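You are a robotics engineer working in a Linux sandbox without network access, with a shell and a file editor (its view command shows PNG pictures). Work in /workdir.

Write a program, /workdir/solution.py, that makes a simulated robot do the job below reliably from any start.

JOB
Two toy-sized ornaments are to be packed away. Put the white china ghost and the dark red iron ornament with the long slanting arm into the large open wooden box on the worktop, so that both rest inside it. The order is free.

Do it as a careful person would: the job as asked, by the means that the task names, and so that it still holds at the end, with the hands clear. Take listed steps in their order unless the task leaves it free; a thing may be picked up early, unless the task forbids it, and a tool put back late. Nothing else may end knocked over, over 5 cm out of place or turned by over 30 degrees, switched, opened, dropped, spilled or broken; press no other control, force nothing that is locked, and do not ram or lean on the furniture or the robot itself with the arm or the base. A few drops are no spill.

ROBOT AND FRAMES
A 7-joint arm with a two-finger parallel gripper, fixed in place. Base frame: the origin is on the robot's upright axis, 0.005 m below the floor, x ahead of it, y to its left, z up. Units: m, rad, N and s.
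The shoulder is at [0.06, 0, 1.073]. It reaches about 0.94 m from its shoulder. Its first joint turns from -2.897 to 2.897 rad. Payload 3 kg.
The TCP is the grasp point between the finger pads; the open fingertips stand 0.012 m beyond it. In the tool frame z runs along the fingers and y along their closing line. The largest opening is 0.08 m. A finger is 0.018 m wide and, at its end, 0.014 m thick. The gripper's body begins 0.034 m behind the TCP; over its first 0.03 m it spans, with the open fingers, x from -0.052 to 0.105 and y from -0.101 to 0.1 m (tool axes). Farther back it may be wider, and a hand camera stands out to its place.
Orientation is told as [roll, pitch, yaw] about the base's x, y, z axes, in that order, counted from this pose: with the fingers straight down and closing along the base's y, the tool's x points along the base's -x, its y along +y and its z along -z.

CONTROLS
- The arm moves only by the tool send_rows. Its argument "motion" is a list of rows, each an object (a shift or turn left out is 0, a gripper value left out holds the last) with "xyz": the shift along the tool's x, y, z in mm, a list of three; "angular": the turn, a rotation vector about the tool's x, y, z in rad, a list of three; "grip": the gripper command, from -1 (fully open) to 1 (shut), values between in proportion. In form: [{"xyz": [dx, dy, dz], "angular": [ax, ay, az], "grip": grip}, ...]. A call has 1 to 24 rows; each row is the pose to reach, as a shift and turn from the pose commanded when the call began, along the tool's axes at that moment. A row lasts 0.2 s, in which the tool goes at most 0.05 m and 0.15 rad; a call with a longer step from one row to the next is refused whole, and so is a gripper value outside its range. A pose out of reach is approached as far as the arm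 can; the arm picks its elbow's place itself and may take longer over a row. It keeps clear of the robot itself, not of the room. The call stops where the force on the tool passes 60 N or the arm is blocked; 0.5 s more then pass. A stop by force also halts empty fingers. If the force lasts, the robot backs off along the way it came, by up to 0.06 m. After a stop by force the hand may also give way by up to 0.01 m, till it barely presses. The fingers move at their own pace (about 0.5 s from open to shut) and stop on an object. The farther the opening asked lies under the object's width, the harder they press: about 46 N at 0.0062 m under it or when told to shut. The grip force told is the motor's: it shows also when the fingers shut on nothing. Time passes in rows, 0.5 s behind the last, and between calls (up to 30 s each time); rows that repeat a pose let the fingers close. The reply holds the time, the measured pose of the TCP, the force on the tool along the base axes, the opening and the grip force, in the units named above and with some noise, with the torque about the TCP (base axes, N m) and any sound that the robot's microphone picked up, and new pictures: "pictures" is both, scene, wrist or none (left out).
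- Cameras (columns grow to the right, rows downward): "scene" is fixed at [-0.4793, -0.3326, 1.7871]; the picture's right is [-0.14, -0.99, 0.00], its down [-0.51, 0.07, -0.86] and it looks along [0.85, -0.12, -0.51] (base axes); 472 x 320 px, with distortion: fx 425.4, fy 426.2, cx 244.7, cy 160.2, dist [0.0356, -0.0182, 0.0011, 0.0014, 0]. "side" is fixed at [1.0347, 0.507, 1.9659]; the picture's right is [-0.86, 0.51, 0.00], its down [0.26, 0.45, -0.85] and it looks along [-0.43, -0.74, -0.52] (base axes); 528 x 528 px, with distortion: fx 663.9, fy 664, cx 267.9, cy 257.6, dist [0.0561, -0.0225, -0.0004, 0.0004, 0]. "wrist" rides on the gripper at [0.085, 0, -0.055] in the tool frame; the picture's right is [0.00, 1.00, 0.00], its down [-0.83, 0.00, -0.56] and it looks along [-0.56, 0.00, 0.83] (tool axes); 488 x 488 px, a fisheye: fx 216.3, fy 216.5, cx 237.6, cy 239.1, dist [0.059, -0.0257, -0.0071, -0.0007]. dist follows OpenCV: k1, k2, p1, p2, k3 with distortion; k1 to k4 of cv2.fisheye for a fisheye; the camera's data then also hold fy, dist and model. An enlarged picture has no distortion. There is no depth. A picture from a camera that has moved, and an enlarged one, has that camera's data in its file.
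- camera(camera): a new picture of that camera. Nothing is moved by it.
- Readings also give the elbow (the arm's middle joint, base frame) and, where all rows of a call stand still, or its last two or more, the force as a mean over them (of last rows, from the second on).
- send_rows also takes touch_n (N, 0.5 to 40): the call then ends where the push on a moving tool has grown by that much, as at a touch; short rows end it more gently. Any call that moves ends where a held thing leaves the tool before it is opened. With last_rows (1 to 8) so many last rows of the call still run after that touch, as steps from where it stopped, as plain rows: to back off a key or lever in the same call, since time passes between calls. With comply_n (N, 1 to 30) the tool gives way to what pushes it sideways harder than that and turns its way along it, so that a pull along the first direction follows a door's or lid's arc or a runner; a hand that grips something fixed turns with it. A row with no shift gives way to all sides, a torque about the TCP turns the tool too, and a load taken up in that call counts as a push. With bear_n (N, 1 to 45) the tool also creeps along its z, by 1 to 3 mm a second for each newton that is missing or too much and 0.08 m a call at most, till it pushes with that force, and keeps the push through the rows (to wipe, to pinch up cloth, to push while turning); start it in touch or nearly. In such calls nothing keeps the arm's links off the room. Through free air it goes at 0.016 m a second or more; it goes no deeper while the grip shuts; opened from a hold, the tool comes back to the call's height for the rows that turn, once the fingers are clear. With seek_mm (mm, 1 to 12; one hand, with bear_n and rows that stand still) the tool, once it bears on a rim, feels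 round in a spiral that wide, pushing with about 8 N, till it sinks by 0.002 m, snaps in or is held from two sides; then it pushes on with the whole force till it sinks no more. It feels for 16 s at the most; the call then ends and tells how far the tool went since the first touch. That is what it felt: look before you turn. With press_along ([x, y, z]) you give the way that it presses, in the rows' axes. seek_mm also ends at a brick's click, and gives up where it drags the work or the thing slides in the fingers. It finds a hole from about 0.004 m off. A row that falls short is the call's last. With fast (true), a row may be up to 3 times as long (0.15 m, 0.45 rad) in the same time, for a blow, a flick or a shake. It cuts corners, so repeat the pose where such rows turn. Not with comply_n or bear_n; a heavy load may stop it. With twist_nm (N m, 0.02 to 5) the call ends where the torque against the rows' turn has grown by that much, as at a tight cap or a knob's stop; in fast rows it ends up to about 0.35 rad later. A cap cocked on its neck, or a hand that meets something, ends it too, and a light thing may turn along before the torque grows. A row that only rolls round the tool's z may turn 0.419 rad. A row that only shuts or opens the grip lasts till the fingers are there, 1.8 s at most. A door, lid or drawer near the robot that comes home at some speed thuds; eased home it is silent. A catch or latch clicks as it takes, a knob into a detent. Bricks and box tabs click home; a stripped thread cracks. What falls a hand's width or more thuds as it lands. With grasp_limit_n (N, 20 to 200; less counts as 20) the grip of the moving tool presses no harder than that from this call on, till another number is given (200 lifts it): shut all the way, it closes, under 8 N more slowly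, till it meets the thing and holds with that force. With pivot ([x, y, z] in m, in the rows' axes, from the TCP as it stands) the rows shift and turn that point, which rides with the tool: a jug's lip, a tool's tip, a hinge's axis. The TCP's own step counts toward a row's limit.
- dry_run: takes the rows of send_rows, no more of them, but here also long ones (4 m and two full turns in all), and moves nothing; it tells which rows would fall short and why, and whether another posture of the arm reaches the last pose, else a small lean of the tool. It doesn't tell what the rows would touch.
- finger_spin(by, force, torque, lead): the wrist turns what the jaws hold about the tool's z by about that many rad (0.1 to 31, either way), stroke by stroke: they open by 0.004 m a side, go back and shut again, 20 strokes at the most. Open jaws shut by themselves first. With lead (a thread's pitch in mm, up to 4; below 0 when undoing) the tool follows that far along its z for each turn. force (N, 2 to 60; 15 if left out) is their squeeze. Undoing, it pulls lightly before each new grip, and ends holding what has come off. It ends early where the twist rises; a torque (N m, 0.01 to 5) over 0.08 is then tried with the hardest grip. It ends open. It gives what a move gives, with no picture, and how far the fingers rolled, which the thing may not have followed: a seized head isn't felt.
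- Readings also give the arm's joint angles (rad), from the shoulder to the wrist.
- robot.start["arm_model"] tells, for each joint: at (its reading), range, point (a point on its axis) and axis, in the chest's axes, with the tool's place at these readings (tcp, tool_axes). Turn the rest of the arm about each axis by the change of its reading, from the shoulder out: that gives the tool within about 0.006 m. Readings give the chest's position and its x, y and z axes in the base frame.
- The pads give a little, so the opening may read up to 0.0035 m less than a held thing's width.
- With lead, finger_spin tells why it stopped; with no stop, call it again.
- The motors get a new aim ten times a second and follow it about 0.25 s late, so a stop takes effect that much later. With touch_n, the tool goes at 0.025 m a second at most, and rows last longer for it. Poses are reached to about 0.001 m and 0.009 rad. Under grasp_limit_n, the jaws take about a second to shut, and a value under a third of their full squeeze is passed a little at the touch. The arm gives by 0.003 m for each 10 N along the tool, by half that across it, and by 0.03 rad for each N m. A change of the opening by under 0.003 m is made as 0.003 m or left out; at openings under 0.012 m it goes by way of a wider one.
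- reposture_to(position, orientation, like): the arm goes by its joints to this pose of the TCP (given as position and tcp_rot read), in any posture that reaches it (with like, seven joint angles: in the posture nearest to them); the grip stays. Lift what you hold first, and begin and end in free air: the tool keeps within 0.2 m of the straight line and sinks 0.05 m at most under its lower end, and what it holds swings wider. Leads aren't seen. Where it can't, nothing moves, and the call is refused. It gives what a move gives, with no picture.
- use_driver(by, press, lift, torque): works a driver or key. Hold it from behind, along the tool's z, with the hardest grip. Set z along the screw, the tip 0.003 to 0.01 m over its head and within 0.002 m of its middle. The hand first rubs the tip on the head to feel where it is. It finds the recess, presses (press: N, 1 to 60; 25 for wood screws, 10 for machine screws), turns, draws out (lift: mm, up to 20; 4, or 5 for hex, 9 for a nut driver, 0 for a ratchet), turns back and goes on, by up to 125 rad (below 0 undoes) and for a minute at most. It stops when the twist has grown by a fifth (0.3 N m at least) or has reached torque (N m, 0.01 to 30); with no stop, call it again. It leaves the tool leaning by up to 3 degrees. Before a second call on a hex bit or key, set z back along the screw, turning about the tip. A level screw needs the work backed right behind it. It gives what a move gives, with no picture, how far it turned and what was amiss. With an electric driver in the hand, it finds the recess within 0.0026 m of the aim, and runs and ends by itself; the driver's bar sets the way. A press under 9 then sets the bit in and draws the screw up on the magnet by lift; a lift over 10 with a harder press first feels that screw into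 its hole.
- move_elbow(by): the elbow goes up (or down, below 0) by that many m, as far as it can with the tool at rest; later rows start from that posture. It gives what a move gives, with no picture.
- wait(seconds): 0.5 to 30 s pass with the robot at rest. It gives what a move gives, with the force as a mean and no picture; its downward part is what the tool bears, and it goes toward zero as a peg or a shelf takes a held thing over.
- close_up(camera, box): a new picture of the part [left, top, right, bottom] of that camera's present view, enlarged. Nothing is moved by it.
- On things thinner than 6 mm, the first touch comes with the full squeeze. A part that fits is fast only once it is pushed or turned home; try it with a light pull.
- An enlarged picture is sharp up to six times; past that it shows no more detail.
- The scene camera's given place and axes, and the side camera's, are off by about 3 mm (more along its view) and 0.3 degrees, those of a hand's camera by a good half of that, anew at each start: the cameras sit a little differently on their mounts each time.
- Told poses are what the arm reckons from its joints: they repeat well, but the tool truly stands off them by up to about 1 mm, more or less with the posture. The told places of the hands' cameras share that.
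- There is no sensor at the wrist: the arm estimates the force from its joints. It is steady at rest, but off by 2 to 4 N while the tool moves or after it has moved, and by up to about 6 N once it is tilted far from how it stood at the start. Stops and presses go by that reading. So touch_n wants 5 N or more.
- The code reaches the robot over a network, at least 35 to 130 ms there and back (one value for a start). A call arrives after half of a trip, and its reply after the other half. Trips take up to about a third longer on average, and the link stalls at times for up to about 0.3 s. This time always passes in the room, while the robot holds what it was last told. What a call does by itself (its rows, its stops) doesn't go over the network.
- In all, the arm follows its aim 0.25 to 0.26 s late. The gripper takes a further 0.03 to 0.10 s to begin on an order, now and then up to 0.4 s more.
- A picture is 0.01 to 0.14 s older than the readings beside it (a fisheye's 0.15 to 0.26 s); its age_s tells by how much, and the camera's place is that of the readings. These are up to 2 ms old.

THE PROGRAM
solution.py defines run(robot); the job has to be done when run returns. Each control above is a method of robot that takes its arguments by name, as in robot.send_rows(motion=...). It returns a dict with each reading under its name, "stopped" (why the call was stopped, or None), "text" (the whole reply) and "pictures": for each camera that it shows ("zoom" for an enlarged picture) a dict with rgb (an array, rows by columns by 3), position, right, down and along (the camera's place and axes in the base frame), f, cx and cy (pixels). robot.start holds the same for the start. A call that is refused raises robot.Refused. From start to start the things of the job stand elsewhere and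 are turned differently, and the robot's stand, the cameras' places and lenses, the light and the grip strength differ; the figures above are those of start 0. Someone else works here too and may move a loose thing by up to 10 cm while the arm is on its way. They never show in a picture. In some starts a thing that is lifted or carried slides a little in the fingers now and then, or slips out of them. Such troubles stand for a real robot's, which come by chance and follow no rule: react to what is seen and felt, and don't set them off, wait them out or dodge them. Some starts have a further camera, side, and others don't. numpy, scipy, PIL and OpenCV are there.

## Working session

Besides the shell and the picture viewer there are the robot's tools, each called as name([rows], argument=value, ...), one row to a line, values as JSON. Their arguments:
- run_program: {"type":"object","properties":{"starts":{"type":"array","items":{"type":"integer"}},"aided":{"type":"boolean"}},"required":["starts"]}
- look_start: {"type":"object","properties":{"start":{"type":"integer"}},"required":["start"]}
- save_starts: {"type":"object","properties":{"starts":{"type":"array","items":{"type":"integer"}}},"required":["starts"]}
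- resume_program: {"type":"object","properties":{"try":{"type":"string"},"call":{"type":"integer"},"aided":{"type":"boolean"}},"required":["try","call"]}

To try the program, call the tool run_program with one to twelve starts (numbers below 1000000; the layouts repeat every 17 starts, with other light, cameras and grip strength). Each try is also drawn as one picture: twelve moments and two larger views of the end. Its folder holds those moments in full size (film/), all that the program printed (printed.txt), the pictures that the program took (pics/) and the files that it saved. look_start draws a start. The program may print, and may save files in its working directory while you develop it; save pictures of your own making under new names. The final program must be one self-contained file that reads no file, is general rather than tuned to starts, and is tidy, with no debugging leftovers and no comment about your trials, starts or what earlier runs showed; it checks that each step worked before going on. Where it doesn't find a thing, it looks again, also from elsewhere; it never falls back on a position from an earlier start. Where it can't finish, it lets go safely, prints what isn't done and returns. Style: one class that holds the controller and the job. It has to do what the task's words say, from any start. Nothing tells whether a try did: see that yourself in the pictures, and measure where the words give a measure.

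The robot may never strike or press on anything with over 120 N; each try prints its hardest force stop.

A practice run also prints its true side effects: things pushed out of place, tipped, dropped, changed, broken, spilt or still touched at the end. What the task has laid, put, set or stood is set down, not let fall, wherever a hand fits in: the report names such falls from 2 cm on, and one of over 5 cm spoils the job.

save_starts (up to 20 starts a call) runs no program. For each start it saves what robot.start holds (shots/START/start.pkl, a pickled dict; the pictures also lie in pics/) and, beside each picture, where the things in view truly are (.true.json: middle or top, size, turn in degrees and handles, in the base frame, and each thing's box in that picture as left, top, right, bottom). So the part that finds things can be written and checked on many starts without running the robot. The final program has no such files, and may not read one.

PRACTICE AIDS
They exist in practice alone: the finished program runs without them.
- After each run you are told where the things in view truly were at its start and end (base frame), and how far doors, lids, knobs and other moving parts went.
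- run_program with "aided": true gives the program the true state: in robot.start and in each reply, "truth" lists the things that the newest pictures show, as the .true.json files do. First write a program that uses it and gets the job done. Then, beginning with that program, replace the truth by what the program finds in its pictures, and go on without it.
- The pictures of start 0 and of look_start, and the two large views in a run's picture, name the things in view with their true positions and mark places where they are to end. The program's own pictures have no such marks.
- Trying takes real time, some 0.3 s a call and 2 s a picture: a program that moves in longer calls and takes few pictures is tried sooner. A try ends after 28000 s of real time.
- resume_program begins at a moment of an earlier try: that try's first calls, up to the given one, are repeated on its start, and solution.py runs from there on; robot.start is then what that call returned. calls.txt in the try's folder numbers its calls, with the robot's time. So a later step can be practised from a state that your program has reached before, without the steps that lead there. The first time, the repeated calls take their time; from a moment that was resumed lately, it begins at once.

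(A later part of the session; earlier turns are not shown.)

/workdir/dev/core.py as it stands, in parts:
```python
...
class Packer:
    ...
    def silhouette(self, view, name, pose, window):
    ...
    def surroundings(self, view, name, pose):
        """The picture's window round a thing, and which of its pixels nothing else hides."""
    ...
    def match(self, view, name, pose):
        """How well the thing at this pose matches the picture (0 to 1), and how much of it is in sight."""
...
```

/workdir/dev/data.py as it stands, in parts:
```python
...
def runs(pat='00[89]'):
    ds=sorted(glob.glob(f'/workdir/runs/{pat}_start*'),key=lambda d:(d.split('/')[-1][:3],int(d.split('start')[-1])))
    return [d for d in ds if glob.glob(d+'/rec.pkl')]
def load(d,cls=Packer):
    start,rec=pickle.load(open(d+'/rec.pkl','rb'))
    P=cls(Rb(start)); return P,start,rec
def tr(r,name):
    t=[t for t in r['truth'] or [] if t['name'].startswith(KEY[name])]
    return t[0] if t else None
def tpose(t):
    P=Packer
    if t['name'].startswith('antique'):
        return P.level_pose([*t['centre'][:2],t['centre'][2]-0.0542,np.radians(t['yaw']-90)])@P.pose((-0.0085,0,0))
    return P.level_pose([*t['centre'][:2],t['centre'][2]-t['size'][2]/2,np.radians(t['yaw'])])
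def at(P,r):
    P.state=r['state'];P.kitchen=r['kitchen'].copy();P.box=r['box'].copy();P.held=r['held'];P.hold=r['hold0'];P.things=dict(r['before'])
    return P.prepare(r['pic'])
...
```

```bash
cd /workdir/dev; export OMP_NUM_THREADS=1 OPENBLAS_NUM_THREADS=1; cat > t10.py <<'EOF'
from data import *
def uv(c):
    l=np.log(np.median(c.reshape(-1,3),0)+6); return np.array([l[0]-l[1],l[2]-l[1],l.max()])
A=[]
for d in runs():
    P,start,rec=load(d)
    palm0=uv(start['pictures']['wrist']['rgb'][410:450,170:310].astype(float))
    for k,r in enumerate(rec):
        t=tr(r,'ghost')
        if not t or t['tilt']: continue
        p=tpose(t); dist=np.linalg.norm(t['centre']-np.array(r['pic']['position']))
        if dist>0.45 or dist<0.14: continue
        v=at(P,r)
        if P.match(v,'ghost',p)[1]<0.9: continue
        w,clear=P.surroundings(v,'ghost',p); m=P.silhouette(v,'ghost',p,w)
        c=v['rgb'][w].astype(float)
        g=uv(c[clear&(m>0)]); pm=uv(v['rgb'][410:450,170:310].astype(float)); b=uv(c[clear&(m==0)])
        print(d[-8:],k,'%.2f'%dist,'ghost',g.round(2),'palm0',palm0.round(2),'palm',pm.round(2),'bg',b.round(2)); A.append(np.r_[g,palm0,pm])
A=np.array(A); print(A[:,:3].mean(0),A[:,:3].std(0),(A[:,:3]-A[:,3:6]).mean(0),(A[:,:3]-A[:,3:6]).std(0),(A[:,:3]-A[:,6:]).mean(0),(A[:,:3]-A[:,6:]).std(0))
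EOF
python3 t10.py
```

```text
8_start0 0 0.39 ghost [ 0.06 -0.12  4.93] palm0 [ 0.03 -0.03  5.24] palm [ 0.05 -0.04  5.27] bg [-0.03 -0.33  4.11]
8_start0 8 0.18 ghost [ 0.05 -0.1   5.06] palm0 [ 0.03 -0.03  5.24] palm [ 0.08 -0.11  4.78] bg [ 0.   -0.61  4.01]
8_start0 11 0.18 ghost [ 0.04 -0.08  5.3 ] palm0 [ 0.03 -0.03  5.24] palm [ 0.12 -0.1   5.  ] bg [-0.09 -0.56  4.11]
8_start0 15 0.20 ghost [ 0.11 -0.2   4.72] palm0 [ 0.03 -0.03  5.24] palm [ 0.32 -0.59  4.52] bg [-0.04 -0.58  4.43]
8_start0 16 0.42 ghost [ 0.07 -0.09  5.21] palm0 [ 0.03 -0.03  5.24] palm [ 0.06 -0.11  4.91] bg [ 0.12 -0.49  4.73]
8_start1 9 0.19 ghost [-0.01 -0.27  5.06] palm0 [-0.05 -0.12  5.46] palm [ 0.   -0.21  4.91] bg [-0.11 -1.02  4.06]
8_start1 15 0.22 ghost [ 0.05 -0.28  5.  ] palm0 [-0.05 -0.12  5.46] palm [ 0.14 -0.39  4.74] bg [-0.03 -0.55  4.66]
8_start1 16 0.38 ghost [ 0.05 -0.31  5.04] palm0 [-0.05 -0.12  5.46] palm [-0.07 -0.51  4.14] bg [ 0.21 -0.78  4.87]
8_start2 5 0.18 ghost [ 0.07 -0.04  5.48] palm0 [ 0.07 -0.04  5.23] palm [ 0.12 -0.05  5.19] bg [-0.25 -0.26  4.45]
8_start2 9 0.20 ghost [ 0.07 -0.11  4.96] palm0 [ 0.07 -0.04  5.23] palm [ 0.34 -0.47  4.68] bg [ 0.06 -0.6   4.66]
8_start2 10 0.44 ghost [ 0.09 -0.12  4.98] palm0 [ 0.07 -0.04  5.23] palm [ 0.13 -0.05  5.16] bg [ 0.02 -0.57  4.63]
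8_start3 0 0.42 ghost [ 0.07 -0.15  5.4 ] palm0 [ 0.09 -0.16  5.36] palm [ 0.05 -0.11  5.19] bg [-0.05 -0.65  4.14]
8_start3 7 0.18 ghost [ 0.07 -0.13  5.47] palm0 [ 0.09 -0.16  5.36] palm [ 0.12 -0.17  5.11] bg [-0.29 -0.5   4.37]
8_start3 10 0.18 ghost [ 0.11 -0.19  4.8 ] palm0 [ 0.09 -0.16  5.36] palm [ 0.34 -0.77  4.51] bg [ 0.27 -1.02  4.69]
8_start3 11 0.29 ghost [ 0.08 -0.15  5.24] palm0 [ 0.09 -0.16  5.36] palm [ 0.17 -0.22  5.08] bg [ 0.33 -0.93  4.79]
8_start4 5 0.18 ghost [ 0.02 -0.04  5.34] palm0 [-0.02  0.04  5.46] palm [ 0.07 -0.04  5.07] bg [-0.66 -0.36  4.25]
8_start4 9 0.21 ghost [ 0.05 -0.1   4.77] palm0 [-0.02  0.04  5.46] palm [ 0.28 -0.75  4.62] bg [-0.03 -0.7   4.49]
8_start4 10 0.42 ghost [ 0.05 -0.05  5.2 ] palm0 [-0.02  0.04  5.46] palm [0.01 0.02 5.25] bg [ 0.22 -0.79  4.86]
8_start5 6 0.18 ghost [ 0.07 -0.23  5.32] palm0 [ 0.09 -0.28  5.42] palm [ 0.1  -0.24  5.15] bg [-0.04 -0.9   4.33]
8_start5 10 0.21 ghost [ 0.14 -0.35  5.01] palm0 [ 0.09 -0.28  5.42] palm [ 0.26 -0.56  4.91] bg [ 0.02 -0.59  4.75]
9_start6 5 0.18 ghost [-0.04 -0.05  5.47] palm0 [ 0.01 -0.13  5.3 ] palm [ 0.03 -0.09  5.02] bg [-0.67 -0.19  4.48]
9_start6 8 0.19 ghost [ 0.01 -0.1   5.22] palm0 [ 0.01 -0.13  5.3 ] palm [ 0.11 -0.24  4.96] bg [-0.08 -0.27  4.92]
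9_start6 9 0.36 ghost [ 0.04 -0.14  5.29] palm0 [ 0.01 -0.13  5.3 ] palm [ 0.07 -0.51  4.84] bg [ 0.19 -0.46  5.14]
9_start7 5 0.18 ghost [ 0.12 -0.04  5.44] palm0 [ 0.09 -0.01  5.26] palm [ 0.17 -0.06  5.05] bg [-0.24 -0.25  4.33]
9_start7 7 0.30 ghost [ 0.18 -0.11  5.48] palm0 [ 0.09 -0.01  5.26] palm [ 0.13 -0.01  5.25] bg [ 0.47 -0.78  5.22]
9_start7 8 0.19 ghost [ 0.24 -0.25  5.31] palm0 [ 0.09 -0.01  5.26] palm [ 0.29 -0.39  4.9 ] bg [ 0.45 -0.61  5.26]
9_start7 11 0.19 ghost [ 0.14 -0.05  5.28] palm0 [ 0.09 -0.01  5.26] palm [ 0.12 -0.02  5.11] bg [ 0.39 -0.68  4.8 ]
9_start7 12 0.30 ghost [ 0.15 -0.09  5.26] palm0 [ 0.09 -0.01  5.26] palm [ 0.12 -0.06  5.08] bg [ 0.39 -0.68  4.85]
9_start8 5 0.18 ghost [ 0.01 -0.1   5.35] palm0 [-0.01 -0.04  5.54] palm [ 0.04 -0.09  5.16] bg [-0.18 -0.36  4.45]
9_start8 9 0.21 ghost [ 0.08 -0.21  4.78] palm0 [-0.01 -0.04  5.54] palm [ 0.24 -0.37  4.91] bg [-0.14 -0.49  4.69]
9_start8 10 0.39 ghost [ 0.06 -0.13  5.03] palm0 [-0.01 -0.04  5.54] palm [ 0.06 -0.1   5.2 ] bg [ 0.12 -0.58  4.67]
9_start9 5 0.19 ghost [ 0.01 -0.05  5.56] palm0 [ 0.03 -0.06  5.55] palm [ 0.1  -0.1   5.38] bg [ 0.05 -0.3   4.58]
9_start9 8 0.19 ghost [ 0.06 -0.06  5.29] palm0 [ 0.03 -0.06  5.55] palm [ 0.19 -0.2   5.17] bg [ 0.14 -0.46  4.92]
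9_start9 9 0.36 ghost [ 0.08 -0.08  5.43] palm0 [ 0.03 -0.06  5.55] palm [ 0.07 -0.06  5.42] bg [ 0.26 -0.49  5.1 ]
_start10 10 0.18 ghost [ 0.04 -0.01  5.55] palm0 [0.02 0.03 5.56] palm [0.07 0.   5.3 ] bg [-0.39 -0.37  4.43]
_start10 14 0.23 ghost [ 0.04 -0.04  4.96] palm0 [0.02 0.03 5.56] palm [ 0.35 -0.64  4.39] bg [-0.18 -0.51  4.63]
_start10 15 0.38 ghost [ 0.05 -0.04  5.08] palm0 [0.02 0.03 5.56] palm [ 0.15 -0.12  4.99] bg [ 0.08 -0.52  4.77]
_start11 5 0.18 ghost [ 0.03 -0.14  5.44] palm0 [ 0.02 -0.1   5.42] palm [ 0.07 -0.15  5.2 ] bg [ 0.16 -0.47  4.39]
_start11 9 0.19 ghost [ 0.02 -0.21  4.96] palm0 [ 0.02 -0.1   5.42] palm [ 0.27 -0.52  4.57] bg [-0.11 -0.66  4.68]
_start11 10 0.39 ghost [ 0.04 -0.16  5.31] palm0 [ 0.02 -0.1   5.42] palm [ 0.03 -0.13  5.01] bg [ 0.18 -0.66  4.77]
_start12 6 0.19 ghost [ 0.02 -0.11  5.09] palm0 [-0.03 -0.04  5.18] palm [ 0.03 -0.1   4.93] bg [ 0.1  -0.84  3.71]
_start12 9 0.19 ghost [ 0.04 -0.12  5.08] palm0 [-0.03 -0.04  5.18] palm [ 0.03 -0.07  5.01] bg [ 0.23 -0.55  4.79]
_start12 10 0.37 ghost [ 0.05 -0.14  5.06] palm0 [-0.03 -0.04  5.18] palm [ 0.02 -0.04  5.12] bg [ 0.25 -0.59  4.8 ]
_start14 6 0.18 ghost [ 0.08 -0.15  5.44] palm0 [ 0.07 -0.2   5.26] palm [ 0.13 -0.16  5.12] bg [-0.27 -0.4   4.33]
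_start15 6 0.19 ghost [ 0.07 -0.1   5.5 ] palm0 [ 0.06 -0.08  5.43] palm [ 0.1  -0.14  5.12] bg [-0.15 -0.53  4.25]
_start15 10 0.23 ghost [ 0.15 -0.19  5.12] palm0 [ 0.06 -0.08  5.43] palm [ 0.26 -0.33  5.  ] bg [-0.06 -0.64  4.8 ]
_start15 11 0.33 ghost [ 0.1  -0.11  5.38] palm0 [ 0.06 -0.08  5.43] palm [ 0.08 -0.09  5.22] bg [ 0.31 -0.8   5.05]
_start16 6 0.19 ghost [ 0.07 -0.1   5.16] palm0 [ 0.04 -0.04  5.35] palm [ 0.11 -0.11  4.87] bg [ 0.1  -0.85  3.95]
_start16 10 0.15 ghost [ 0.11 -0.18  4.67] palm0 [ 0.04 -0.04  5.35] palm [ 0.35 -0.69  4.44] bg [ 0.05 -0.67  4.36]
_start16 11 0.41 ghost [ 0.1  -0.12  5.03] palm0 [ 0.04 -0.04  5.35] palm [ 0.08 -0.09  5.  ] bg [ 0.32 -0.71  4.63]
[ 0.069 -0.13   5.187] [0.049 0.075 0.23 ] [ 0.037 -0.062 -0.183] [0.038 0.065 0.253] [-0.063  0.093  0.208] [0.09  0.186 0.198]
```

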